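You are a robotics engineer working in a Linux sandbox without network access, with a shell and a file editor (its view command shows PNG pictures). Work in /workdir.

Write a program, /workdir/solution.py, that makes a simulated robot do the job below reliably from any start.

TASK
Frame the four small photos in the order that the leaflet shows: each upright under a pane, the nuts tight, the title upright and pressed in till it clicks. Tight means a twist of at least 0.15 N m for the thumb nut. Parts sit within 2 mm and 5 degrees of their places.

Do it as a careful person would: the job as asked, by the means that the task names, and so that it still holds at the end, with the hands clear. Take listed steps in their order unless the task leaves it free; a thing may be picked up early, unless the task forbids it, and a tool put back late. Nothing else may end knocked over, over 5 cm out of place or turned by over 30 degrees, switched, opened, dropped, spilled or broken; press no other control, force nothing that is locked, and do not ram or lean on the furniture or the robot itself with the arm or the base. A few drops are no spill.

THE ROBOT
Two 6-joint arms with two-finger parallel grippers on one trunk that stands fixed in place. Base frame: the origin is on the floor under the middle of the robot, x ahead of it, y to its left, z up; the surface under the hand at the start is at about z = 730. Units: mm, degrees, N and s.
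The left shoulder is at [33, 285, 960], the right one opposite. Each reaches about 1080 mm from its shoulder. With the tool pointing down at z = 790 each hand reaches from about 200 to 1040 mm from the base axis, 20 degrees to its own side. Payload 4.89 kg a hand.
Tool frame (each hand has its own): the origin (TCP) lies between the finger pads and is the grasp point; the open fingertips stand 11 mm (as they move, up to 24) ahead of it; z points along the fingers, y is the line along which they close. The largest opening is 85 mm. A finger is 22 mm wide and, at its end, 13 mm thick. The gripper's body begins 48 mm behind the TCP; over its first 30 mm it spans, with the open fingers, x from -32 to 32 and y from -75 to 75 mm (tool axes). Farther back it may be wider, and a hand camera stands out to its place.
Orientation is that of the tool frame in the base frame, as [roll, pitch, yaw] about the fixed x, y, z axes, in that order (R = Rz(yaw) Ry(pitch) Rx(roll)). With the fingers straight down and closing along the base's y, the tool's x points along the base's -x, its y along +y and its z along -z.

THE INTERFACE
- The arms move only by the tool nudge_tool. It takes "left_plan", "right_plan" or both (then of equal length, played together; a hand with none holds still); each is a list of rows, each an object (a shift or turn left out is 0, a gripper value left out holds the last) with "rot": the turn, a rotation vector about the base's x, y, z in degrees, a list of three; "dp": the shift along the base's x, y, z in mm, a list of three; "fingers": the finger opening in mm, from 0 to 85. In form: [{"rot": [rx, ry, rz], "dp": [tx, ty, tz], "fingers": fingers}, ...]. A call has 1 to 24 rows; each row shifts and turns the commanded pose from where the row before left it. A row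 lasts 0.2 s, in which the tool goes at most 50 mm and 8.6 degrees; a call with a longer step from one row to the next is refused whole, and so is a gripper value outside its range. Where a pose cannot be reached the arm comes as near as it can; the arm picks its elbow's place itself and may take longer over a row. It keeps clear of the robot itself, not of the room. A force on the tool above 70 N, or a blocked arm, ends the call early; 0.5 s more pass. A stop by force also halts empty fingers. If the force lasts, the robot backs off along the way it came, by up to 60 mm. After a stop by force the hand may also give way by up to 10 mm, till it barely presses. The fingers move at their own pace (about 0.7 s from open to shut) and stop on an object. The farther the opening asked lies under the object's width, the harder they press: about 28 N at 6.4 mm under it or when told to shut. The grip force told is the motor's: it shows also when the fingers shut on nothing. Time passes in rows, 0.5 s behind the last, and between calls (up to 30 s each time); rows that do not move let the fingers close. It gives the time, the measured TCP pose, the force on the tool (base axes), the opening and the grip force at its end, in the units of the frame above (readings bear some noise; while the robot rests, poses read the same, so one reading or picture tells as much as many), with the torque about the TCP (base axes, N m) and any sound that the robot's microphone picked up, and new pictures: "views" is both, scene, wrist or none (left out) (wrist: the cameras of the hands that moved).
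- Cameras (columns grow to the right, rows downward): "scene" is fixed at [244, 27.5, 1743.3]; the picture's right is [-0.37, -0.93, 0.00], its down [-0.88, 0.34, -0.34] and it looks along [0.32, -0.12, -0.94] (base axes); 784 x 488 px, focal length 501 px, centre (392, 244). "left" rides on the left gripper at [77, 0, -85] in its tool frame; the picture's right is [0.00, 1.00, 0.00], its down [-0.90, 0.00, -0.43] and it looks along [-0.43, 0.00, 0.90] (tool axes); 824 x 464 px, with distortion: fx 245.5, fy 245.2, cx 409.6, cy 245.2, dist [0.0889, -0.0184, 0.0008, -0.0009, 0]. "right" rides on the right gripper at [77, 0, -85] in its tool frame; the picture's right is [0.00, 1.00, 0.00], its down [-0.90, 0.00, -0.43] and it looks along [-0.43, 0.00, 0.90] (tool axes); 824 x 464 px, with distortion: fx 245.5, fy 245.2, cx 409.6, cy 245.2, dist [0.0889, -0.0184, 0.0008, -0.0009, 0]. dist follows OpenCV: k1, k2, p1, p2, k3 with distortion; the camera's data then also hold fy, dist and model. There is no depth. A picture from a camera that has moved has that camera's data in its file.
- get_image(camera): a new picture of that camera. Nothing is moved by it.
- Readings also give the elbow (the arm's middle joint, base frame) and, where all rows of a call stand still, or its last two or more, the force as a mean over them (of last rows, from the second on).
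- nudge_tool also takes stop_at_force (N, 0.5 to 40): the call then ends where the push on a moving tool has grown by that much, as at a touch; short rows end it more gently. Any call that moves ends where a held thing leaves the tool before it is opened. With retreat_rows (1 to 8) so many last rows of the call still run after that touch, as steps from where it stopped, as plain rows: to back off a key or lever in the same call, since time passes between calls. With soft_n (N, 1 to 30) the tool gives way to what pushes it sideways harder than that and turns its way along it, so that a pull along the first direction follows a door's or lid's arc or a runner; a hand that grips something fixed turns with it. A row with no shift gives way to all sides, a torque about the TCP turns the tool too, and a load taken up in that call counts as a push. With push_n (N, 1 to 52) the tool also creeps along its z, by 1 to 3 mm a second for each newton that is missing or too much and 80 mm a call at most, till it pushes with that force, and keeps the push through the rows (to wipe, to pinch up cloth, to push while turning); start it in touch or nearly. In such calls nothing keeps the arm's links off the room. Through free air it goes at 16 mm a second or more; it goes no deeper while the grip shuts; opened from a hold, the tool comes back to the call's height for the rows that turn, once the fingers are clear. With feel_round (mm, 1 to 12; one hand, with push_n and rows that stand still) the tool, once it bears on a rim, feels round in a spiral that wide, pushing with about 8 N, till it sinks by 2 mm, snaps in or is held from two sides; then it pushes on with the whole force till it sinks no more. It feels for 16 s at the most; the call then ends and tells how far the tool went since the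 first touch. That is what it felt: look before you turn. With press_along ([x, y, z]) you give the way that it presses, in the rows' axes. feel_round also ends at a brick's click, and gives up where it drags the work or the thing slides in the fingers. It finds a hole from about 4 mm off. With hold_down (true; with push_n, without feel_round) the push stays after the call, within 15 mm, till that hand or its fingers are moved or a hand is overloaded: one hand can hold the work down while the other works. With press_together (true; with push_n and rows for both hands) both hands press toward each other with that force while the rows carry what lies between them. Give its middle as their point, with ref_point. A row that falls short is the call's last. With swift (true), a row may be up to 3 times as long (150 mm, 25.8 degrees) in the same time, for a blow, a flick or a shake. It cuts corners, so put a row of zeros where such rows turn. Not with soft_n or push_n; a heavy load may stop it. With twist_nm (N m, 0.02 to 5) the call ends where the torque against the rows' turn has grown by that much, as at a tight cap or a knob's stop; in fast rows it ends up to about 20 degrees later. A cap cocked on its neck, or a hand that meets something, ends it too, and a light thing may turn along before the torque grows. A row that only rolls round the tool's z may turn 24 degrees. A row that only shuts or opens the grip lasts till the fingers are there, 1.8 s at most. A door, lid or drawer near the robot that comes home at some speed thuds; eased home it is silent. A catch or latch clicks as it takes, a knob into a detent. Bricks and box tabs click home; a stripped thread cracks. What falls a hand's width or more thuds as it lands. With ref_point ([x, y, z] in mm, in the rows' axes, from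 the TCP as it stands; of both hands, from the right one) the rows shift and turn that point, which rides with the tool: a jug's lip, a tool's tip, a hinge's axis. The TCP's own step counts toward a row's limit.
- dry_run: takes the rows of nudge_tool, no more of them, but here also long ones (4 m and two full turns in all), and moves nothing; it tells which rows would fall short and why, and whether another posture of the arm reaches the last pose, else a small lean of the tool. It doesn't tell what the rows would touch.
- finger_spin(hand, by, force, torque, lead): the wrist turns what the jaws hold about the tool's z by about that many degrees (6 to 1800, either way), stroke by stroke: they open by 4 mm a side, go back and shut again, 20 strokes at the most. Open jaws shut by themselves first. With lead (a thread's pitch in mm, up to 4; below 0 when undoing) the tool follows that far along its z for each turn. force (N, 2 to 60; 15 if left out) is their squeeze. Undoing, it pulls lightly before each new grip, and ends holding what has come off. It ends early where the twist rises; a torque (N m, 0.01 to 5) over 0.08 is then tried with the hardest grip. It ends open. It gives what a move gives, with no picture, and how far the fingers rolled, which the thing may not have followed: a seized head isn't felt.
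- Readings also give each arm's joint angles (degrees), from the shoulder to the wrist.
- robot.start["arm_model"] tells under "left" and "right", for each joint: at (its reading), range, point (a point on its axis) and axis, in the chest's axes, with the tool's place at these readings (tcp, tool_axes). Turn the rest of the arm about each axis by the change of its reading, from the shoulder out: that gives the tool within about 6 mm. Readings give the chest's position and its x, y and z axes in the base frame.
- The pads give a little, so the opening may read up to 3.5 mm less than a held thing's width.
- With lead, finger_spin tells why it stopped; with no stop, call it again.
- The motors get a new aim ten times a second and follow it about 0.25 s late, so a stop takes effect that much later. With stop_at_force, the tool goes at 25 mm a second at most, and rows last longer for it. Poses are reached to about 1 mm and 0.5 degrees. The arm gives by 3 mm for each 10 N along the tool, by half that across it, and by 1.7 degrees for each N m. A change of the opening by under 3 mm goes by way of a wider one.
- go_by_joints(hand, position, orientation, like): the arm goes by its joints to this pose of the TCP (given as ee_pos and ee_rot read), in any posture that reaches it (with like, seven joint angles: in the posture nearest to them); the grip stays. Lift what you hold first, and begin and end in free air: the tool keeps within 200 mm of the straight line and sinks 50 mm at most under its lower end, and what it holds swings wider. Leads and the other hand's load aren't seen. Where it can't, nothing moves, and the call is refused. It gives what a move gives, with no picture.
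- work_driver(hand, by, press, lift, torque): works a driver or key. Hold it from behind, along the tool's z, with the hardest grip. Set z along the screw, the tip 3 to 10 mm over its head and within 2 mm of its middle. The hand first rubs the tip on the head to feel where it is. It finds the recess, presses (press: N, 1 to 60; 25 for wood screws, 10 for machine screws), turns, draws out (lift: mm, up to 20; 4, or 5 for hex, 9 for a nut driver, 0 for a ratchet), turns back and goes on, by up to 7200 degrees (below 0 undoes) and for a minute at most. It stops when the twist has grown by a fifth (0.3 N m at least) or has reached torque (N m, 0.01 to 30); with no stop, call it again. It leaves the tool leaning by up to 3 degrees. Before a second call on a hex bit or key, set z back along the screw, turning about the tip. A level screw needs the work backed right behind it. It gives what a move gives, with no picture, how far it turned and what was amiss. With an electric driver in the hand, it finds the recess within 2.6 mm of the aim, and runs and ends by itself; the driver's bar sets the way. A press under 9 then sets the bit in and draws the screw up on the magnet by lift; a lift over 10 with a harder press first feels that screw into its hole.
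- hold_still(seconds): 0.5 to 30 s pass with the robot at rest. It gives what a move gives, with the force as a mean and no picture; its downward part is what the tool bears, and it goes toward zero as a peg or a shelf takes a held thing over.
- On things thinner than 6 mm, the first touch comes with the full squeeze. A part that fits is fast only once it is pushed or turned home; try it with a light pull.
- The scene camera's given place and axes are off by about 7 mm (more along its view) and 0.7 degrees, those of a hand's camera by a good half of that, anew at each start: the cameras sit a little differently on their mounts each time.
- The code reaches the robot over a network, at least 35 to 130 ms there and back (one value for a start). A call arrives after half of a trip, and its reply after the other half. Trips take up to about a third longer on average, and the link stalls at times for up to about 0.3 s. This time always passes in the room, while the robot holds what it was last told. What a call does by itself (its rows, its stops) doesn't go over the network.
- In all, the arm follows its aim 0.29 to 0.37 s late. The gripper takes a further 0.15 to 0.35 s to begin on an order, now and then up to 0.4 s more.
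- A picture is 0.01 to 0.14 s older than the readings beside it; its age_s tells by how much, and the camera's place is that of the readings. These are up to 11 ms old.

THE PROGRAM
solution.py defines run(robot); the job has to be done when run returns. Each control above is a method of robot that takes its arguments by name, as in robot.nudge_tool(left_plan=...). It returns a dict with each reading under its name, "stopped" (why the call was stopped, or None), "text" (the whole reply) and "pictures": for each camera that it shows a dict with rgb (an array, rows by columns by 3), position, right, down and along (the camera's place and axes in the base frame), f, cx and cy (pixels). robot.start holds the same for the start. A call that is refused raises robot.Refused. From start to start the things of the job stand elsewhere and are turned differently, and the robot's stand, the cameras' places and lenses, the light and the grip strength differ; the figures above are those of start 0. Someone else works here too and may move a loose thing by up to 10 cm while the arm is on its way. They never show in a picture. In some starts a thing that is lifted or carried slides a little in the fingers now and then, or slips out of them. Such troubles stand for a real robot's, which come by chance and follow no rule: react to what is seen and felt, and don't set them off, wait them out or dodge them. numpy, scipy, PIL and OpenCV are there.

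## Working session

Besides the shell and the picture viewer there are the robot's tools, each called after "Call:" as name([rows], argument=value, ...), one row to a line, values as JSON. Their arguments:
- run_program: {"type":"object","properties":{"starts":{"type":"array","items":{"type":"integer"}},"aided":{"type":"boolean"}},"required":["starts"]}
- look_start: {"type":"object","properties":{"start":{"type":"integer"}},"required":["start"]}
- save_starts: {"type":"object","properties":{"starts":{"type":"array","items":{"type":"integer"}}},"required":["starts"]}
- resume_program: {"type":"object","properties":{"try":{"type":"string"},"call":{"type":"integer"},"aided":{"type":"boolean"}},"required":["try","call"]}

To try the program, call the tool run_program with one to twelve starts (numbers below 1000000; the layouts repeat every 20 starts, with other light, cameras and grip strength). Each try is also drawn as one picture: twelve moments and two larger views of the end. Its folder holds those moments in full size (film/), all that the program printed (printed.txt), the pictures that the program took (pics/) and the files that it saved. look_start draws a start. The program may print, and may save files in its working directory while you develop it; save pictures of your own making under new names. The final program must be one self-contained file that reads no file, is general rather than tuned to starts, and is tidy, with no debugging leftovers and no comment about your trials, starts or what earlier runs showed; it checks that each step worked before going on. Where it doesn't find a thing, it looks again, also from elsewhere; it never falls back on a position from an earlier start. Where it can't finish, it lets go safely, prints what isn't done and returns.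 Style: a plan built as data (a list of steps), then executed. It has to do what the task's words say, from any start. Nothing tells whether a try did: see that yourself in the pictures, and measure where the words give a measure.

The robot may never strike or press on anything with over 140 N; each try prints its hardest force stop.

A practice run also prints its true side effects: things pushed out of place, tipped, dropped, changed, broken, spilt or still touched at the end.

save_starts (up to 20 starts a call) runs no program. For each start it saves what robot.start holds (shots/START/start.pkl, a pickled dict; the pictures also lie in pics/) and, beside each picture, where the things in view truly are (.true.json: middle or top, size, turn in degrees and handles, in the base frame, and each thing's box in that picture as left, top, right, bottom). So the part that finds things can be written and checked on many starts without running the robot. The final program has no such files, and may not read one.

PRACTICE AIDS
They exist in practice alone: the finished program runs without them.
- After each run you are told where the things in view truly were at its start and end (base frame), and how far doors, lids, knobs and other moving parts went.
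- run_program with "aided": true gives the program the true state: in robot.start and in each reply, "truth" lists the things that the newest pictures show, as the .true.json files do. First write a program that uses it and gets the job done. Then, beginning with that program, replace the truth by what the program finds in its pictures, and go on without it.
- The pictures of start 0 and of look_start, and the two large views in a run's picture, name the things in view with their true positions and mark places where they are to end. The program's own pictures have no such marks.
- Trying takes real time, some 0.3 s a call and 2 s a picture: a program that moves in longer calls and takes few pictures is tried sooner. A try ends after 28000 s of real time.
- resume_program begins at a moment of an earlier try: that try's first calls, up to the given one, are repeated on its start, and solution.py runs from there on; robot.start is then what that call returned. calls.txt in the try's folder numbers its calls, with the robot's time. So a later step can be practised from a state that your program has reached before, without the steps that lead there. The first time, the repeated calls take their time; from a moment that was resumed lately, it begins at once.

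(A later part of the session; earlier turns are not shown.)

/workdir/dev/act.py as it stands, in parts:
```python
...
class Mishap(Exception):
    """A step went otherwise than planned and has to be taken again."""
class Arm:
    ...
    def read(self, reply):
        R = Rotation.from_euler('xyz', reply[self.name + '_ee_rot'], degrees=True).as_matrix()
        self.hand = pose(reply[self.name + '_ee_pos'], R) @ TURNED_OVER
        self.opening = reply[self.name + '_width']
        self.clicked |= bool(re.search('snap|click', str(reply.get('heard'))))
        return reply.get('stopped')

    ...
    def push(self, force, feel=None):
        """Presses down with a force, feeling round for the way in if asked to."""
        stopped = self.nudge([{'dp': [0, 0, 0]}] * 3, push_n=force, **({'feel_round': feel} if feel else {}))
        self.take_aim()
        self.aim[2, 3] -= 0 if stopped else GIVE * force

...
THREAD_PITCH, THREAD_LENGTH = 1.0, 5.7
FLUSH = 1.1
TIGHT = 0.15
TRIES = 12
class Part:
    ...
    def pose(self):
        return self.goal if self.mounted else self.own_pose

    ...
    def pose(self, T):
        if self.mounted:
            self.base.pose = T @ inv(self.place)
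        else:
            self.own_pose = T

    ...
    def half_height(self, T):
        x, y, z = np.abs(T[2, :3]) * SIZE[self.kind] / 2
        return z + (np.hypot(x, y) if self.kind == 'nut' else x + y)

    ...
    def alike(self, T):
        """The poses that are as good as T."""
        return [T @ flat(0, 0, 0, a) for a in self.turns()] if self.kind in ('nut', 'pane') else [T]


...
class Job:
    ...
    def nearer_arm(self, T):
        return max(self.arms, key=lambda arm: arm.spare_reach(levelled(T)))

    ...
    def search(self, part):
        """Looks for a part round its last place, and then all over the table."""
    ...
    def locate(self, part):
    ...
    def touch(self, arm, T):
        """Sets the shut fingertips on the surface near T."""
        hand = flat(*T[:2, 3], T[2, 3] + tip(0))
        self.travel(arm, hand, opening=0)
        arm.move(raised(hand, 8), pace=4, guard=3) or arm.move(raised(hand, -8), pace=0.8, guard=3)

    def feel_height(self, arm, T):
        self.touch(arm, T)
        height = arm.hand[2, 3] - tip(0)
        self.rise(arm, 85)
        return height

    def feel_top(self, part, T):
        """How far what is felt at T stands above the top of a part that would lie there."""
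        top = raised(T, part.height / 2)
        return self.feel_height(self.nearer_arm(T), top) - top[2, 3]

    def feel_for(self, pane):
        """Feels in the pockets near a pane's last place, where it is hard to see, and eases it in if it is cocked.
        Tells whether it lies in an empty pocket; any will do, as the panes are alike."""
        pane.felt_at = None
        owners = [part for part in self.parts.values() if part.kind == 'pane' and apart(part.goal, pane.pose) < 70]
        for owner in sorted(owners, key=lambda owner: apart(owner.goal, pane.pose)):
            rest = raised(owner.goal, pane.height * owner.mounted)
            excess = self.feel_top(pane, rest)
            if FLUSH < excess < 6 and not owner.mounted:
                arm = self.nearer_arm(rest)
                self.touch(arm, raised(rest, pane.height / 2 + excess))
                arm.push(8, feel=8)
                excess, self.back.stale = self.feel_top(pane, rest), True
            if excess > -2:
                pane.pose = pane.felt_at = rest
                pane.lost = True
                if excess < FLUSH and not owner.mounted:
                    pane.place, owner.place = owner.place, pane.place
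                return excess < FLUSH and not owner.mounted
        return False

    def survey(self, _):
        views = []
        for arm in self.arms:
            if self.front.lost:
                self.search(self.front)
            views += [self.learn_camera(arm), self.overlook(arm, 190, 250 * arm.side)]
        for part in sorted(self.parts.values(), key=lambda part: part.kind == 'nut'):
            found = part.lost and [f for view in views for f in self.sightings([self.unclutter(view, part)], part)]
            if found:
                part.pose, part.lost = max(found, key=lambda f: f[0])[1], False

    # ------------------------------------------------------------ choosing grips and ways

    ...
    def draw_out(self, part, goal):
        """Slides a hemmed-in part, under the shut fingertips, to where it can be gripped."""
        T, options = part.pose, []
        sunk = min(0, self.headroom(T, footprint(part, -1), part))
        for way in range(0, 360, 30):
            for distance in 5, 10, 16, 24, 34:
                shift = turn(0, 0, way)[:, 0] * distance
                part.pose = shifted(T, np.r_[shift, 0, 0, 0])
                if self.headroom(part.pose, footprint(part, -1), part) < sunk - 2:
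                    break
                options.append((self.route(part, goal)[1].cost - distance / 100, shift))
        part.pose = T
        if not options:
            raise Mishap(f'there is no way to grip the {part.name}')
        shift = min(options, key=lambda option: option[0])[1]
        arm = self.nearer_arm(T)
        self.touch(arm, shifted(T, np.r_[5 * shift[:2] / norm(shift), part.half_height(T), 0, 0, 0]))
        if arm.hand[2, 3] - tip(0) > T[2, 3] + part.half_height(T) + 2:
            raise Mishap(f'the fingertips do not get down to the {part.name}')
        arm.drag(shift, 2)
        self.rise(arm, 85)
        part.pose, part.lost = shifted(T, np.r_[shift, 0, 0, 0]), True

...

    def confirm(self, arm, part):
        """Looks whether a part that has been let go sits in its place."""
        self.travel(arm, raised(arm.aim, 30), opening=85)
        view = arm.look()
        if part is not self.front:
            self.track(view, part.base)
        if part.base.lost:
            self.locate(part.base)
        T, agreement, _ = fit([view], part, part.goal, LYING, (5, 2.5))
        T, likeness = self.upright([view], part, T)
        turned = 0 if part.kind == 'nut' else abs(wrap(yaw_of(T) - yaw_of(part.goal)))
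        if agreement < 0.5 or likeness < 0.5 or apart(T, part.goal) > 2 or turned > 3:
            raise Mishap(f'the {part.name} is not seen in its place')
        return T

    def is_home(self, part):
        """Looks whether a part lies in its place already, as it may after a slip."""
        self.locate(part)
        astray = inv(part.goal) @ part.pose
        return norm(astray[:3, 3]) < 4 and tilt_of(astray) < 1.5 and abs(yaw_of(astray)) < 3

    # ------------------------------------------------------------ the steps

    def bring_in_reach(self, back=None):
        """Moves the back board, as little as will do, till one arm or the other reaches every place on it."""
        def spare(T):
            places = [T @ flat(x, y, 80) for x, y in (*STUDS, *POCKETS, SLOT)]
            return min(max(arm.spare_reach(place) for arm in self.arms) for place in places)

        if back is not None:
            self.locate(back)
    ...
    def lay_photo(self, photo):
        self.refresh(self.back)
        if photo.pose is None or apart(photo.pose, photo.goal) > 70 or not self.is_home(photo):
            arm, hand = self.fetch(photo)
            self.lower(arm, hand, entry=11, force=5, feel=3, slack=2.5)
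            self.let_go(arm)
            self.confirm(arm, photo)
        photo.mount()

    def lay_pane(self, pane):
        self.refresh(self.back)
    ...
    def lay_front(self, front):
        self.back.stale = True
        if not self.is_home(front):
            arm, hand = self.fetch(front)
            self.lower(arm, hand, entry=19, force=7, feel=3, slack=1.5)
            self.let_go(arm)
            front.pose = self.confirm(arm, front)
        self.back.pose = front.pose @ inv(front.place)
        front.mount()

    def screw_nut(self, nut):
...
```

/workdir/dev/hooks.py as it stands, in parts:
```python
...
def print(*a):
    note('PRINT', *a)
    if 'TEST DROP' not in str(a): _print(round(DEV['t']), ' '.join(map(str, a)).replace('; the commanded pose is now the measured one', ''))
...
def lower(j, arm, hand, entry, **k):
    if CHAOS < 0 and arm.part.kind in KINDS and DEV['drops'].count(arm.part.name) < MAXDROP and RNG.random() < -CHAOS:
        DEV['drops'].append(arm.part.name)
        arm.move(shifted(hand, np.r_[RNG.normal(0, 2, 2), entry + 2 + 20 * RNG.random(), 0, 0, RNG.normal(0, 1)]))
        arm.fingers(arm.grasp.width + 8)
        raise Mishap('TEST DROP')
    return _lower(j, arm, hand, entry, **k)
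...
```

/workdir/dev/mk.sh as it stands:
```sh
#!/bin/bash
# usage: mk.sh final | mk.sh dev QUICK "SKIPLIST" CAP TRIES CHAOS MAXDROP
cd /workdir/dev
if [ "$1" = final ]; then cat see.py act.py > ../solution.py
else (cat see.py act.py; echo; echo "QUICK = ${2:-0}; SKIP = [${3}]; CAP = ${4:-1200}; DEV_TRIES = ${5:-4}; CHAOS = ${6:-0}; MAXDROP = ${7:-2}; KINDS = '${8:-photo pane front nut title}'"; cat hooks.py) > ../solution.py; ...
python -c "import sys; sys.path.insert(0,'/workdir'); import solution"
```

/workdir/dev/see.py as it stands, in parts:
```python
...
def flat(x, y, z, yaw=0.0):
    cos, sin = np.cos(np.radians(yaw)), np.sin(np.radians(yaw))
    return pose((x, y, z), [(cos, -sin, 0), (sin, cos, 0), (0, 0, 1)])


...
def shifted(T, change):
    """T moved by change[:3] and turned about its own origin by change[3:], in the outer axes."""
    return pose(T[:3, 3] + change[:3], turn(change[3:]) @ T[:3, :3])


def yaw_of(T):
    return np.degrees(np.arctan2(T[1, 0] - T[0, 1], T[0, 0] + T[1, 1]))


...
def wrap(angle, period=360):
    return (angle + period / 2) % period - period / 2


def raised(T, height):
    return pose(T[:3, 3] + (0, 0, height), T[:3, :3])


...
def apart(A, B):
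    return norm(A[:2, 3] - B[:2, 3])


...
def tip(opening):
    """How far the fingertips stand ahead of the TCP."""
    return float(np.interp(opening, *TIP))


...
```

Call:
run_program(starts=[221,222,225,226,228,239], aided=true)

```text
start 221: the program ran to its end; ended at 961 s after 527 calls; force stops 0; side effects: none; picture: runs/029_start221/film.png
truly, at the start (base frame, mm): pocketed back board middle [704.0, 42.0, 757.0], turned -91.0 degrees; small poppy photo middle [626.0, 378.0, 751.0], turned -87.0 degrees; acrylic pane middle [508.0, -290.0, 751.0], turned -94.0 degrees; small beach photo middle [515.0, 284.0, 751.0], turned -90.0 degrees; acrylic pane middle [509.0, -195.0, 751.0], turned -92.0 degrees; small autumn photo middle [625.0, 283.0, 751.0], turned -93.0 degrees; acrylic pane middle [618.0, -292.0, 751.0], turned -90.0 degrees; small snow photo middle [516.0, 379.0, 751.0], turned -96.0 degrees; acrylic pane middle [619.0, -197.0, 751.0], turned -88.0 degrees; four-window front middle [527.0, 44.0, 754.0], turned -91.0 degrees; thumb nut middle [806.0, 323.0, 740.0], turned 47.0 degrees; thumb nut middle [722.0, 316.0, 744.0], turned -30.0 degrees; thumb nut middle [770.0, 422.0, 744.0], turned -154.0 degrees; thumb nut middle [788.0, 243.0, 744.0], turned 167.0 degrees; title plate middle [795.0, -269.0, 745.0], turned -50.0 degrees; seasons frame parts board middle [622.0, 43.0, 739.0], turned -91.0 degrees
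truly, at the end (base frame, mm): pocketed back board middle [703.0, 36.0, 757.0], turned -89.0 degrees; small poppy photo middle [709.0, 144.0, 751.0], turned -89.0 degrees; acrylic pane middle [709.0, 72.0, 755.0], turned -89.0 degrees; small beach photo middle [709.0, 72.0, 751.0], turned -90.0 degrees; acrylic pane middle [711.0, -72.0, 755.0], turned -89.0 degrees; small autumn photo middle [710.0, 0.0, 751.0], turned -89.0 degrees; acrylic pane middle [710.0, 0.0, 755.0], turned -89.0 degrees; small snow photo middle [710.0, -72.0, 751.0], turned -89.0 degrees; acrylic pane middle [709.0, 144.0, 755.0], turned -89.0 degrees; four-window front middle [702.0, 36.0, 762.0], turned -90.0 degrees; thumb nut middle [757.0, -111.0, 778.0], turned -68.0 degrees; thumb nut middle [651.0, -112.0, 778.0], turned -134.0 degrees; thumb nut middle [648.0, 184.0, 778.0], turned 107.0 degrees; thumb nut middle [754.0, 185.0, 778.0], turned 68.0 degrees; title plate middle [656.0, 36.0, 768.0], turned -90.0 degrees; finial collar middle [720.0, -525.0, 735.0], turned -90.0 degrees
695 nut 2: stopped in row 9 (left hand): the held thing left the tool
891 title: the title is not in the fingers
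961 end; drops 4 feels 7 cpu 100 pics 109

start 222: the program ran to its end; ended at 1070 s after 597 calls; force stops 0; side effects: none; picture: runs/029_start222/film.png
truly, at the start (base frame, mm): pocketed back board middle [807.0, 100.0, 757.0], turned -90.0 degrees; small poppy photo middle [725.0, 435.0, 751.0], turned -86.0 degrees; acrylic pane middle [615.0, -235.0, 751.0], turned -93.0 degrees; small beach photo middle [615.0, 340.0, 751.0], turned -89.0 degrees; acrylic pane middle [615.0, -140.0, 751.0], turned -91.0 degrees; small autumn photo middle [725.0, 340.0, 751.0], turned -92.0 degrees; acrylic pane middle [725.0, -235.0, 751.0], turned -89.0 degrees; small snow photo middle [615.0, 435.0, 751.0], turned -95.0 degrees; acrylic pane middle [725.0, -140.0, 751.0], turned -87.0 degrees; four-window front middle [630.0, 100.0, 754.0], turned -90.0 degrees; thumb nut middle [562.0, 494.0, 744.0], turned -58.0 degrees; thumb nut middle [821.0, 365.0, 744.0], turned -66.0 degrees; thumb nut middle [544.0, 426.0, 740.0], turned 137.0 degrees; thumb nut middle [795.0, 508.0, 740.0], turned -154.0 degrees; title plate middle [884.0, -132.0, 745.0], turned 130.0 degrees; seasons frame parts board middle [725.0, 100.0, 739.0], turned -90.0 degrees
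truly, at the end (base frame, mm): pocketed back board middle [805.0, 97.0, 757.0], turned -91.0 degrees; small poppy photo middle [813.0, 206.0, 751.0], turned -91.0 degrees; acrylic pane middle [811.0, 61.0, 755.0], turned -91.0 degrees; small beach photo middle [813.0, 133.0, 751.0], turned -91.0 degrees; acrylic pane middle [813.0, 133.0, 755.0], turned -91.0 degrees; small autumn photo middle [811.0, 61.0, 751.0], turned -91.0 degrees; acrylic pane middle [811.0, -11.0, 755.0], turned -91.0 degrees; small snow photo middle [810.0, -11.0, 751.0], turned -90.0 degrees; acrylic pane middle [813.0, 206.0, 755.0], turned -91.0 degrees; four-window front middle [805.0, 97.0, 762.0], turned -91.0 degrees; thumb nut middle [750.0, -50.0, 778.0], turned -158.0 degrees; thumb nut middle [860.0, 245.0, 778.0], turned -161.0 degrees; thumb nut middle [856.0, -51.0, 778.0], turned 43.0 degrees; thumb nut middle [754.0, 246.0, 778.0], turned 23.0 degrees; title plate middle [759.0, 98.0, 768.0], turned -91.0 degrees
821 nut 3: the nut 3 slides over the thread, so it is upside down
1070 end; drops 4 feels 4 cpu 116 pics 124

start 225: the program ran to its end; ended at 1309 s after 744 calls; force stops 0; side effects: none; picture: runs/029_start225/film.png
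truly, at the start (base frame, mm): pocketed back board middle [893.0, -94.0, 757.0], turned 90.0 degrees; small poppy photo middle [775.0, 335.0, 751.0], turned -86.0 degrees; acrylic pane middle [665.0, -335.0, 751.0], turned -93.0 degrees; small beach photo middle [665.0, 240.0, 751.0], turned -89.0 degrees; acrylic pane middle [665.0, -240.0, 751.0], turned -91.0 degrees; small autumn photo middle [775.0, 240.0, 751.0], turned -92.0 degrees; acrylic pane middle [775.0, -335.0, 751.0], turned -89.0 degrees; small snow photo middle [665.0, 335.0, 751.0], turned -95.0 degrees; acrylic pane middle [775.0, -240.0, 751.0], turned -87.0 degrees; four-window front middle [680.0, 0.0, 754.0], turned -90.0 degrees; thumb nut middle [875.0, 410.0, 739.0], turned -7.0 degrees; thumb nut middle [846.0, 97.0, 744.0], turned 138.0 degrees; thumb nut middle [921.0, 408.0, 740.0], turned -3.0 degrees; thumb nut middle [975.0, 250.0, 735.0], turned 162.0 degrees; title plate middle [913.0, -359.0, 745.0], turned 153.0 degrees; seasons frame parts board middle [775.0, 0.0, 739.0], turned -90.0 degrees
truly, at the end (base frame, mm): pocketed back board middle [854.0, -108.0, 757.0], turned 104.0 degrees; small poppy photo middle [874.0, -214.0, 751.0], turned 104.0 degrees; acrylic pane middle [874.0, -214.0, 755.0], turned -76.0 degrees; small beach photo middle [857.0, -144.0, 751.0], turned 104.0 degrees; acrylic pane middle [820.0, -5.0, 755.0], turned -76.0 degrees; small autumn photo middle [839.0, -75.0, 751.0], turned 104.0 degrees; acrylic pane middle [839.0, -75.0, 755.0], turned -76.0 degrees; small snow photo middle [821.0, -5.0, 751.0], turned 104.0 degrees; acrylic pane middle [856.0, -144.0, 755.0], turned -76.0 degrees; four-window front middle [855.0, -107.0, 762.0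], turned 104.0 degrees; thumb nut middle [766.0, 23.0, 778.0], turned -23.0 degrees; thumb nut middle [840.0, -264.0, 778.0], turned 45.0 degrees; thumb nut middle [942.0, -238.0, 778.0], turned -66.0 degrees; thumb nut middle [869.0, 49.0, 778.0], turned 66.0 degrees; title plate middle [899.0, -96.0, 768.0], turned 105.0 degrees
754 nut 1: the nut 1 is not in the fingers
778 nut 1: the fingers met something beside the nut 1
1152 nut 4: the nut 4 slides over the thread, so it is upside down
1309 end; drops 7 feels 4 cpu 152 pics 148

start 226: the program ran to its end; ended at 1480 s after 858 calls; force stops 0; side effects: none; picture: runs/029_start226/film.png
truly, at the start (base frame, mm): pocketed back board middle [691.0, 95.0, 757.0], turned -91.0 degrees; small poppy photo middle [614.0, 431.0, 751.0], turned -87.0 degrees; acrylic pane middle [493.0, -237.0, 751.0], turned -94.0 degrees; small beach photo middle [503.0, 338.0, 751.0], turned -90.0 degrees; acrylic pane middle [495.0, -142.0, 751.0], turned -92.0 degrees; small autumn photo middle [613.0, 336.0, 751.0], turned -93.0 degrees; acrylic pane middle [603.0, -238.0, 751.0], turned -90.0 degrees; small snow photo middle [505.0, 433.0, 751.0], turned -96.0 degrees; acrylic pane middle [605.0, -143.0, 751.0], turned -88.0 degrees; four-window front middle [514.0, 98.0, 754.0], turned -91.0 degrees; thumb nut middle [694.0, 493.0, 744.0], turned -179.0 degrees; thumb nut middle [785.0, 341.0, 744.0], turned 131.0 degrees; thumb nut middle [717.0, 353.0, 744.0], turned 54.0 degrees; thumb nut middle [809.0, 446.0, 735.0], turned 36.0 degrees; title plate middle [714.0, -128.0, 745.0], turned 35.0 degrees; seasons frame parts board middle [609.0, 97.0, 739.0], turned -91.0 degrees
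truly, at the end (base frame, mm): pocketed back board middle [691.0, 86.0, 757.0], turned -91.0 degrees; small poppy photo middle [699.0, 194.0, 751.0], turned -91.0 degrees; acrylic pane middle [697.0, 50.0, 755.0], turned -91.0 degrees; small beach photo middle [698.0, 122.0, 751.0], turned -91.0 degrees; acrylic pane middle [696.0, -22.0, 755.0], turned -91.0 degrees; small autumn photo middle [697.0, 50.0, 751.0], turned -91.0 degrees; acrylic pane middle [698.0, 122.0, 755.0], turned -91.0 degrees; small snow photo middle [696.0, -22.0, 751.0], turned -91.0 degrees; acrylic pane middle [699.0, 194.0, 755.0], turned -91.0 degrees; four-window front middle [690.0, 86.0, 762.0], turned -91.0 degrees; thumb nut middle [741.0, -63.0, 778.0], turned -119.0 degrees; thumb nut middle [635.0, -61.0, 778.0], turned 20.0 degrees; thumb nut middle [746.0, 233.0, 778.0], turned 48.0 degrees; thumb nut middle [640.0, 235.0, 778.0], turned -66.0 degrees; title plate middle [644.0, 86.0, 768.0], turned -91.0 degrees; ball bead middle [720.0, -565.0, 744.0], turned -90.0 degrees
372 winter photo: stopped in row 6 (left hand): the held thing left the tool
835 nut 1: the fingers met something beside the nut 1
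957 nut 2: the nut 2 does not go in
1032 nut 3: the nut 3 is not in the fingers
1128 nut 4: stopped in row 9 (left hand): the held thing left the tool
1191 nut 4: the nut 4 slides over the thread, so it is upside down
1270 nut 4: the nut 4 slides over the thread, so it is upside down
1480 end; drops 10 feels 6 cpu 159 pics 188

start 228: the program ran to its end; ended at 1100 s after 612 calls; force stops 0; side effects: none; picture: runs/029_start228/film.png
truly, at the start (base frame, mm): pocketed back board middle [796.0, 51.0, 757.0], turned -90.0 degrees; small poppy photo middle [716.0, 386.0, 751.0], turned -86.0 degrees; acrylic pane middle [602.0, -283.0, 751.0], turned -93.0 degrees; small beach photo middle [605.0, 292.0, 751.0], turned -89.0 degrees; acrylic pane middle [603.0, -188.0, 751.0], turned -91.0 degrees; small autumn photo middle [715.0, 291.0, 751.0], turned -92.0 degrees; acrylic pane middle [712.0, -284.0, 751.0], turned -89.0 degrees; small snow photo middle [606.0, 387.0, 751.0], turned -95.0 degrees; acrylic pane middle [713.0, -189.0, 751.0], turned -87.0 degrees; four-window front middle [619.0, 52.0, 754.0], turned -90.0 degrees; thumb nut middle [900.0, 337.0, 739.0], turned -169.0 degrees; thumb nut middle [836.0, 353.0, 744.0], turned -170.0 degrees; thumb nut middle [900.0, 233.0, 739.0], turned -171.0 degrees; thumb nut middle [761.0, 447.0, 744.0], turned 37.0 degrees; title plate middle [847.0, -197.0, 745.0], turned 138.0 degrees; seasons frame parts board middle [714.0, 51.0, 739.0], turned -90.0 degrees
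truly, at the end (base frame, mm): pocketed back board middle [793.0, 52.0, 757.0], turned -90.0 degrees; small poppy photo middle [799.0, 160.0, 751.0], turned -90.0 degrees; acrylic pane middle [800.0, 88.0, 755.0], turned -90.0 degrees; small beach photo middle [800.0, 88.0, 751.0], turned -90.0 degrees; acrylic pane middle [800.0, 16.0, 755.0], turned -90.0 degrees; small autumn photo middle [800.0, 16.0, 751.0], turned -90.0 degrees; acrylic pane middle [800.0, -56.0, 755.0], turned -90.0 degrees; small snow photo middle [800.0, -56.0, 751.0], turned -90.0 degrees; acrylic pane middle [800.0, 160.0, 755.0], turned -90.0 degrees; four-window front middle [793.0, 51.0, 762.0], turned -90.0 degrees; thumb nut middle [847.0, -96.0, 778.0], turned 115.0 degrees; thumb nut middle [845.0, 200.0, 778.0], turned 91.0 degrees; thumb nut middle [739.0, 200.0, 778.0], turned 93.0 degrees; thumb nut middle [741.0, -96.0, 778.0], turned -64.0 degrees; title plate middle [747.0, 51.0, 768.0], turned -90.0 degrees
829 nut 3: the fingertips do not get down to the nut 3
1100 end; drops 7 feels 6 cpu 126 pics 128

start 239: the program ran to its end; ended at 1258 s after 691 calls; force stops 0; side effects: none; picture: runs/029_start239/film.png
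truly, at the start (base frame, mm): pocketed back board middle [841.0, -125.0, 757.0], turned -91.0 degrees; small poppy photo middle [765.0, 211.0, 751.0], turned -87.0 degrees; acrylic pane middle [643.0, -457.0, 751.0], turned -94.0 degrees; small beach photo middle [653.0, 118.0, 751.0], turned -90.0 degrees; acrylic pane middle [645.0, -362.0, 751.0], turned -92.0 degrees; small autumn photo middle [763.0, 116.0, 751.0], turned -93.0 degrees; acrylic pane middle [753.0, -459.0, 751.0], turned -90.0 degrees; small snow photo middle [655.0, 213.0, 751.0], turned -96.0 degrees; acrylic pane middle [755.0, -364.0, 751.0], turned -88.0 degrees; four-window front middle [664.0, -122.0, 754.0], turned -91.0 degrees; thumb nut middle [916.0, 109.0, 744.0], turned 73.0 degrees; thumb nut middle [916.0, 184.0, 744.0], turned 81.0 degrees; thumb nut middle [758.0, 267.0, 744.0], turned 130.0 degrees; thumb nut middle [872.0, 126.0, 744.0], turned 101.0 degrees; title plate middle [916.0, -453.0, 745.0], turned 79.0 degrees; seasons frame parts board middle [759.0, -124.0, 739.0], turned -91.0 degrees
truly, at the end (base frame, mm): pocketed back board middle [848.0, -118.0, 757.0], turned -80.0 degrees; small poppy photo middle [836.0, -10.0, 751.0], turned -80.0 degrees; acrylic pane middle [861.0, -152.0, 755.0], turned -80.0 degrees; small beach photo middle [849.0, -82.0, 751.0], turned -80.0 degrees; acrylic pane middle [849.0, -81.0, 755.0], turned -80.0 degrees; small autumn photo middle [861.0, -152.0, 751.0], turned -80.0 degrees; acrylic pane middle [841.0, -229.0, 759.0], turned -82.0 degrees; small snow photo middle [874.0, -223.0, 751.0], turned -80.0 degrees; acrylic pane middle [836.0, -11.0, 755.0], turned -80.0 degrees; four-window front middle [848.0, -118.0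, 765.0], turned -79.0 degrees; thumb nut middle [926.0, -254.0, 778.0], turned -28.0 degrees; thumb nut middle [822.0, -273.0, 778.0], turned -47.0 degrees; thumb nut middle [873.0, 37.0, 778.0], turned 23.0 degrees; thumb nut middle [769.0, 18.0, 778.0], turned -8.0 degrees; title plate middle [803.0, -127.0, 771.0], turned -79.0 degrees
481 pane 2: the pane 2 is not in the fingers
630 drew out pane 3 [ 853.2 -202.   756.3] y6.3 t11.6
630 pane 3: the pane 3 was hemmed in and had to be slid aside
661 pane 4: stopped in row 7 (right hand): the held thing left the tool
882 front: the front is not seen in its place
1003 nut 2: stopped in row 6 (right hand): the held thing left the tool
1258 end; drops 8 feels 7 cpu 237 pics 152
```

```bash
cd /workdir/runs; d=029_start239; awk '$1>=520 && $1<=930' $d/notes.txt | grep -E "STEP|PRINT|felt|search|fit grounded|fit confirm|  inspect |took|seat|feel_round|is_home|fetched|set down" | grep -v "fit check" | cut -c1-200 | head -70
```

```text
 530.6   felt 756.2 at [843.  -87.1 756.8] y8.8 t0.0
 530.6 STEP pane 3
 533.8     fit grounded back [ 841.7 -123.7  747.8] y8.8 t0.0 moved [-0.1 -0.1 -0. ] agree 0.79 sight 0.98 err [0.7 0.3 0.3] yaw -0.2 truetilt 0
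 533.8   inspect back right True [ 841.7 -123.7  747.8] y8.8 t0.0
 538.7     fit grounded pane [ 753.8 -458.5  750.8] y0.1 t0.0 moved [-0.2  0.2  0. ] agree 0.85 sight 1.0 err [ 0.8 -0.5 -0.2] yaw 0.1 truetilt 0
 538.7   inspect pane 3 right True [ 753.8 -458.5  750.8] y0.1 t0.0
 546.9   took pane 3 right held [  0.5   0.  -18.2] y0.0 t0.0 direct True cost 20.05
 555.2 PRINT pane 3: TEST DROP
 560.7     fit grounded back [ 841.6 -123.5  747.8] y8.8 t0.0 moved [-0.1 -0.1 -0. ] agree 0.83 sight 0.98 err [0.6 0.5 0.3] yaw -0.2 truetilt 0
 560.7   inspect back right True [ 841.6 -123.5  747.8] y8.8 t0.0
 573.5   felt 752.4 at [ 854.1 -158.   756.8] y8.8 t0.0
 576.6   search pane 3 [ 837.5 -232.8  754.4] y2.8 t12.0 err [ 9.5 -0.8 -4.6] yaw -4.2 truetilt 0
 585.0   inspect pane 3 right True [ 836.2 -231.4  756.3] y6.3 t11.6
 630.2 PRINT drew out pane 3 [ 853.2 -202.   756.3] y6.3 t11.6
 630.2 PRINT pane 3: the pane 3 was hemmed in and had to be slid aside
 632.9     fit grounded back [ 841.6 -123.7  747.8] y8.9 t0.0 moved [-0.1 -0.1 -0. ] agree 0.82 sight 0.96 err [0.6 0.3 0.3] yaw -0.1 truetilt 0
 632.9   inspect back right True [ 841.6 -123.7  747.8] y8.9 t0.0
 643.8   felt 757.3 at [ 865.1 -229.4  756.8] y8.9 t0.0
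 643.8 STEP pane 4
 647.7     fit grounded pane [ 643.6 -456.8  750.8] y176.5 t0.0 moved [ 0.2 -0.   0. ] agree 0.92 sight 0.98 err [ 0.6  0.2 -0.2] yaw -179.5 truetilt 0
 647.7   inspect pane 4 right True [ 643.6 -456.8  750.8] y176.5 t0.0
 656.1   took pane 4 right held [ -0.3   0.  -18.5] y-180.0 t0.1 direct True cost 19.65
 660.9 PRINT pane 4: stopped in row 7 (right hand): the held thing left the tool; the commanded pose is now the measured one
 665.5     fit grounded back [ 841.4 -123.5  747.8] y8.8 t0.0 moved [-0.1 -0.2 -0. ] agree 0.74 sight 0.95 err [0.4 0.5 0.3] yaw -0.2 truetilt 0
 665.5   inspect back right True [ 841.4 -123.5  747.8] y8.8 t0.0
 669.9   search pane 4 [ 659.8 -429.   749.2] y-0.7 t11.9 err [0.8 0.  2.2] yaw 0.3 truetilt 15
 677.7   inspect pane 4 right True [ 658.6 -429.2  748.4] y-0.5 t15.2
 689.1   took pane 4 right held [  0.6   0.  -13.1] y-90.0 t0.1 direct False cost 131.79
 693.0 PRINT pane 4: TEST DROP
 700.3     fit grounded back [ 841.4 -123.5  747.8] y8.8 t0.0 moved [-0.1 -0.1 -0. ] agree 0.75 sight 0.96 err [0.4 0.5 0.3] yaw -0.2 truetilt 0
 700.3   inspect back right True [ 841.4 -123.5  747.8] y8.8 t0.0
 705.3   search pane 4 [ 657.9 -428.1  747.9] y-0.7 t12.7 err [-0.1 -0.1  0.9] yaw 0.3 truetilt 15
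 715.0   inspect pane 4 right True [ 658.2 -427.9  746.8] y-0.7 t14.4
 726.7   took pane 4 right held [  0.1   0.  -13. ] y-90.0 t0.0 direct False cost 134.02
 740.0   set down [ 671.2 -122.1  760.8] y-1.0 t0.0
 745.0     fit grounded pane [ 671.5 -121.7  760.8] y-0.8 t0.0 moved [0.2 0.1 0. ] agree 0.97 sight 0.9 err [ 0.5  0.3 -0.2] yaw 0.2 truetilt 0
 745.0   inspect pane 4 right True [ 671.5 -121.7  760.8] y-0.8 t0.0
 752.9   took pane 4 right held [ -0.7   0.  -18.1] y0.0 t0.1 direct True cost 19.36
 757.6   seat True [ -0.7   0.  -18.1] y0.0 t0.1
 757.6   fetched; home hand [ 854.8 -158.5  772.9] y8.8 t0.1
 778.6       . 419 r nudge_ 3 [0 0 0] [] {'push_n': 7, 'feel_round': 3} -> [ 856.5 -155.3  772.1] [ 179.9   -0.5 -171.7] F [-2.4  1.1  7.1] w 49.9   
 792.2   felt 756.5 at [ 854.1 -158.6  756.8] y8.8 t0.0
 792.2 STEP front
 795.5     fit grounded front [ 664.3 -121.9  753.9] y-1.0 t0.0 moved [-0.   0.1  0. ] agree 0.96 sight 0.98 err [ 0.3  0.1 -0.1] yaw 0.0 truetilt 0
 795.5   inspect front right True [ 664.3 -121.9  753.9] y-1.0 t0.0
 795.5   is_home front False
 799.4     fit grounded back [ 842.9 -121.1  747.8] y8.5 t0.0 moved [-0.1 -0.4 -0. ] agree 0.7 sight 0.98 err [-0.1 -0.1  0.3] yaw -0.5 truetilt 0
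 799.4   inspect back right True [ 842.9 -121.1  747.8] y8.5 t0.0
 803.5     fit grounded front [ 664.  -122.1  753.9] y-1.0 t0.0 moved [-0.  -0.1  0. ] agree 0.94 sight 0.98 err [ 0.  -0.1 -0.1] yaw 0.0 truetilt 0
 803.5   inspect front right True [ 664.  -122.1  753.9] y-1.0 t0.0
 812.2   took front right held [  0.6   0.  -20.1] y0.0 t0.2 direct True cost 19.5
 816.9 PRINT front: TEST DROP
 821.2   search front [ 665.3 -123.1  753.7] y0.0 t0.4 err [ 0.3 -0.1 -0.3] yaw 0.0 truetilt 0
 827.7     fit grounded front [ 665.5 -123.   753.8] y0.0 t0.0 moved [0. 0. 0.] agree 0.98 sight 0.98 err [ 0.5 -0.  -0.2] yaw 0.0 truetilt 0
 827.7   inspect front right True [ 665.5 -123.   753.8] y0.0 t0.0
 827.7   is_home front False
 831.6     fit grounded back [ 843.  -121.2  747.8] y8.6 t0.0 moved [-0.  -0.4 -0. ] agree 0.67 sight 0.96 err [-0.  -0.2  0.3] yaw -0.4 truetilt 0
 831.6   inspect back right True [ 843.  -121.2  747.8] y8.6 t0.0
 835.6     fit grounded front [ 665.6 -123.1  753.8] y0.1 t0.0 moved [-0. -0.  0.] agree 0.98 sight 0.98 err [ 0.6 -0.1 -0.2] yaw 0.1 truetilt 0
 835.6   inspect front right True [ 665.6 -123.1  753.8] y0.1 t0.0
 844.3   took front right held [  0.9   0.  -19.6] y0.0 t0.2 direct True cost 19.41
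 849.0   seat True [  0.7   0.5 -19.6] y-0.1 t0.2
 849.0   fetched; home hand [ 842.4 -121.8  781.4] y8.7 t0.2
 877.4       . 479 r nudge_ 3 [0 0 0] [] {'push_n': 9, 'feel_round': 3} -> [ 845.5 -119.8  780.8] [ 179.7   -0.1 -170.5] F [-3.5  2.2  5.7] w 29.3   
 882.5     fit confirm front [ 846.1 -119.6  761.8] y9.5 t0.0 moved [3.2 1.6 0. ] agree 0.64 sight 0.89 err [ 1.1  0.4 -3.2] yaw 0.5 truetilt 1
 882.5 PRINT front: the front is not seen in its place
 885.3     fit grounded front [ 845.2 -120.7  764.3] y9.5 t0.0 moved [-0.  -0.6 -0. ] agree 0.72 sight 0.97 err [ 0.2 -0.7 -0.7] yaw 0.5 truetilt 1
 885.3   inspect front right True [ 845.2 -120.7  764.3] y9.5 t0.0
 885.3   is_home front True
 885.3 STEP nut 1
```

```bash
cd /workdir/runs; for d in 027_*; do grep -B5 "is_home .* photo" $d/notes.txt | grep -E "is_home|fit inspect photo" | awk '/is_home/{print last, "=>", $NF} {last=$0}' | cut -c12-170; done | head -24; python - <<'E'
import re,glob,numpy as np
E=[];N=[]
for f in sorted(glob.glob('02[2-9]_*/notes.txt')):
    step=''
    for l in open(f):
        if 'STEP' in l: step=l.split('STEP')[1].strip()
        m=re.search(r'felt (\S+) at \[([^\]]*)\]',l)
        if m:
            z=float(m[2].split()[2]); e=float(m[1])-z
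            if step.startswith('pane') and -2<e<1.1: E.append(e)
            if step.startswith('nut'): N.append(e+4)
E=np.array(E);N=np.array(N)
print(len(E),np.percentile(E,[0,1,10,50,90,99,100]).round(2)); print(len(N),np.percentile(N,[0,1,10,50,90,99,100]).round(2))
E
```

```text
fit inspect photo [714.5 112.3 755.1] y1.0 t10.6 moved [ 0.5 -0.1 -8.9] agree 0.99 sight 1.0 err [ 0.5 -0.7  0.1] yaw -0.0 truetilt 10 => False
fit inspect photo [717.8  41.8 759.6] y-1.9 t0.2 moved [-0.2  0.2 -8.2] agree 0.99 sight 0.99 err [-0.2 -0.2  0.6] yaw 0.1 truetilt 0 => False
fit inspect photo [714.3 -36.1 750.9] y0.0 t1.2 moved [ 0.5 -0.  -8.4] agree 0.9 sight 0.98 err [ 0.3 -0.1 -0.1] yaw 0.0 truetilt 0 => True
fit inspect photo [ 714.9 -107.7  750.3] y0.2 t1.0 moved [ 0.2 -0.2 -8.1] agree 0.96 sight 0.97 err [ 0.9  0.3 -0.7] yaw 0.2 truetilt 0 => True
fit inspect photo [792.2  28.5 750.3] y-177.6 t0.3 moved [ 0.3  0.1 -8.6] agree 0.97 sight 1.0 err [ 1.2 -0.5 -0.7] yaw 0.4 truetilt 0 => True
fit inspect photo [788.9  97.  754.7] y-177.4 t10.1 moved [ 0.2  0.  -8.3] agree 0.97 sight 0.99 err [ 0.9  0.  -0.3] yaw -0.4 truetilt 10 => False
fit inspect photo [781.6 175.8 759.1] y-178.6 t0.1 moved [ 0.1  0.1 -7.9] agree 0.99 sight 1.0 err [ 0.6 -0.2  0.1] yaw 0.4 truetilt 0 => False
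fit inspect photo [783.2 244.  750.1] y-177.2 t1.1 moved [ 0.2 -0.  -8.2] agree 0.95 sight 1.0 err [ 0.2 -0.  -0.9] yaw -0.2 truetilt 0 => True
fit inspect photo [757.8  66.3 750.5] y-0.3 t0.7 moved [ 0.2 -0.3 -8.5] agree 0.97 sight 0.99 err [-0.2 -0.7 -0.5] yaw -0.3 truetilt 0 => True
fit inspect photo [733.3  15.9 759.2] y-2.7 t0.2 moved [ 0.1  0.  -8.2] agree 0.98 sight 0.99 err [ 0.3 -0.1  0.2] yaw 0.3 truetilt 0 => False
fit inspect photo [757.2  -5.3 750.6] y-0.3 t0.9 moved [ 0.5 -0.1 -7.9] agree 0.96 sight 1.0 err [ 0.2 -0.3 -0.4] yaw -0.3 truetilt 0 => True
fit inspect photo [756.6 -77.3 750.8] y-0.3 t1.0 moved [ 0.4 -0.3 -8.2] agree 0.88 sight 0.99 err [ 0.6 -0.3 -0.2] yaw -0.3 truetilt 0 => True
fit inspect photo [ 756.4 -149.4  750.5] y-0.3 t1.1 moved [ 0.1 -0.3 -7.2] agree 0.94 sight 0.99 err [ 0.4 -0.4 -0.5] yaw 0.7 truetilt 0 => True
fit inspect photo [704.8  88.1 750.3] y1.2 t0.6 moved [ 0.2  0.  -8.6] agree 0.95 sight 0.99 err [-0.2  0.1 -0.7] yaw 0.2 truetilt 0 => True
fit inspect photo [707.   16.6 750.1] y1.1 t1.7 moved [ 1.1 -0.1 -8.8] agree 0.85 sight 0.98 err [ 1.  -0.4 -0.9] yaw 0.1 truetilt 0 => True
fit inspect photo [705.3 -55.1 754.9] y1.2 t6.3 moved [-0.1 -0.  -8.1] agree 0.99 sight 1.0 err [ 0.3 -0.1 -0.1] yaw 0.2 truetilt 7 => False
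fit inspect photo [ 710.7 -128.6  754.1] y2.7 t8.6 moved [ 0.6  0.3 -8. ] agree 0.97 sight 1.0 err [ 0.7 -0.6 -0.9] yaw -0.3 truetilt 10 => False
152 [-1.5  -1.4  -0.99 -0.4  -0.1   0.85  1.  ]
64 [-0.9  -0.84 -0.5   0.    0.5   1.04  1.1 ]
```

```bash
cd /workdir/dev; python - <<'E'
s=open('act.py').read()
def rep(a,b,n=1):
    global s
    assert s.count(a)==n,(a,s.count(a))
    s=s.replace(a,b)
i=s.index("    def feel_top(self, part, T):"); j=s.index("    def survey(self, _):")
s=s[:i]+s[j:]
rep('''    # ------------------------------------------------------------ the steps
''','''    def feel_top(self, part, T):
        """How far what is felt at T stands above the top of a part that would lie there."""
        top = raised(T, part.height / 2)
        return self.feel_height(self.nearer_arm(T), top) - top[2, 3]

    def lies_flush(self, part):
        """Feels at both its ends whether a part is all the way down in its place."""
        end = np.array((0, 144, 0) if part is self.front else (18, 9, 0))
        return all(FLUSH[0] < self.feel_top(part, part.goal @ pose(side * end)) < FLUSH[1] for side in (1, -1))

    def ease_in(self, pane):
        """Rubs a cocked pane round under the fingertips so that it drops into its pocket. Tells whether it has."""
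        arm = self.nearer_arm(pane.goal)
        self.touch(arm, raised(pane.goal, pane.height))
        arm.push(8, feel=8)
        self.locate(self.back)
        pane.pose = pane.felt_at = pane.goal
        return self.lies_flush(pane)

    def feel_for(self, pane):
        """Feels in the pockets near a pane's last place, where it is hard to see. Tells whether it is home;
        any empty pocket will do for that, as the panes are alike."""
        pane.felt_at = None
        owners = [part for part in self.parts.values() if part.kind == 'pane' and apart(part.goal, pane.pose) < 70]
        for owner in sorted(owners, key=lambda owner: apart(owner.goal, pane.pose)):
            rest = raised(owner.goal, pane.height * owner.mounted)
            excess = self.feel_top(pane, rest)
            if excess > FLUSH[0]:
                pane.pose = pane.felt_at = rest
                pane.lost = True
                if owner.mounted or excess > 6:
                    return False
                pane.place, owner.place = owner.place, pane.place
                return self.lies_flush(pane) or self.ease_in(pane)
        return False

    # ------------------------------------------------------------ the steps
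''')
rep('FLUSH = 1.1\n','FLUSH = (-2.4, 1.8)\n')
rep('''        hand = flat(*T[:2, 3], T[2, 3] + tip(0))
''','''        hand = flat(*T[:2, 3], T[2, 3] + tip(0), wrap(yaw_of(T), 180))
''')
rep('''shifted(T, np.r_[5 * shift[:2] / norm(shift), part.half_height(T), 0, 0, 0]))''','''pose(T[:3, 3] + (*5 * shift[:2] / norm(shift), part.half_height(T))))''')
rep('''            self.confirm(arm, photo)
''','''            self.confirm(arm, photo)
            if not self.is_home(photo):
                raise Mishap(f'the {photo.name} does not lie flat in its pocket')
''')
rep('''        if not self.is_home(front):
''','''        if not (self.is_home(front) and self.lies_flush(front)):
''')
rep('''            front.pose = self.confirm(arm, front)
''','''            front.pose = self.confirm(arm, front)
            if not self.lies_flush(front):
                raise Mishap('the front does not lie flat on the back')
''')
rep('''"""Looks whether a part lies in its place already, as it may after a slip."""''','''"""Looks from two sides whether a part lies level in its place."""''')
rep('''    def confirm(self, arm, part):
''','''    # ------------------------------------------------------------ checking the work

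    def confirm(self, arm, part):
''')
open('act.py','w').write(s)
E
./mk.sh dev 1 "'nut 1','nut 2','nut 3','nut 4','title'" 2500 12 -0.7 1 "pane front"; sed -i 's/RNG.normal(0, 2, 2), entry/RNG.normal(0, 2 if RNG.random() < 0.4 or arm.part.kind == "front" else 18, 2), entry + 18 * (arm.part.kind == "pane")/' hooks.py; grep -n "RNG.normal" hooks.py; ./mk.sh dev 1 "'nut 1','nut 2','nut 3','nut 4','title'" 3500 12 -0.8 1 "pane front"
```

```text
94:        arm.move(shifted(hand, np.r_[RNG.normal(0, 2 if RNG.random() < 0.4 or arm.part.kind == "front" else 18, 2), entry + 18 * (arm.part.kind == "pane") + 2 + 20 * RNG.random(), 0, 0, RNG.normal(0, 1)]))
```

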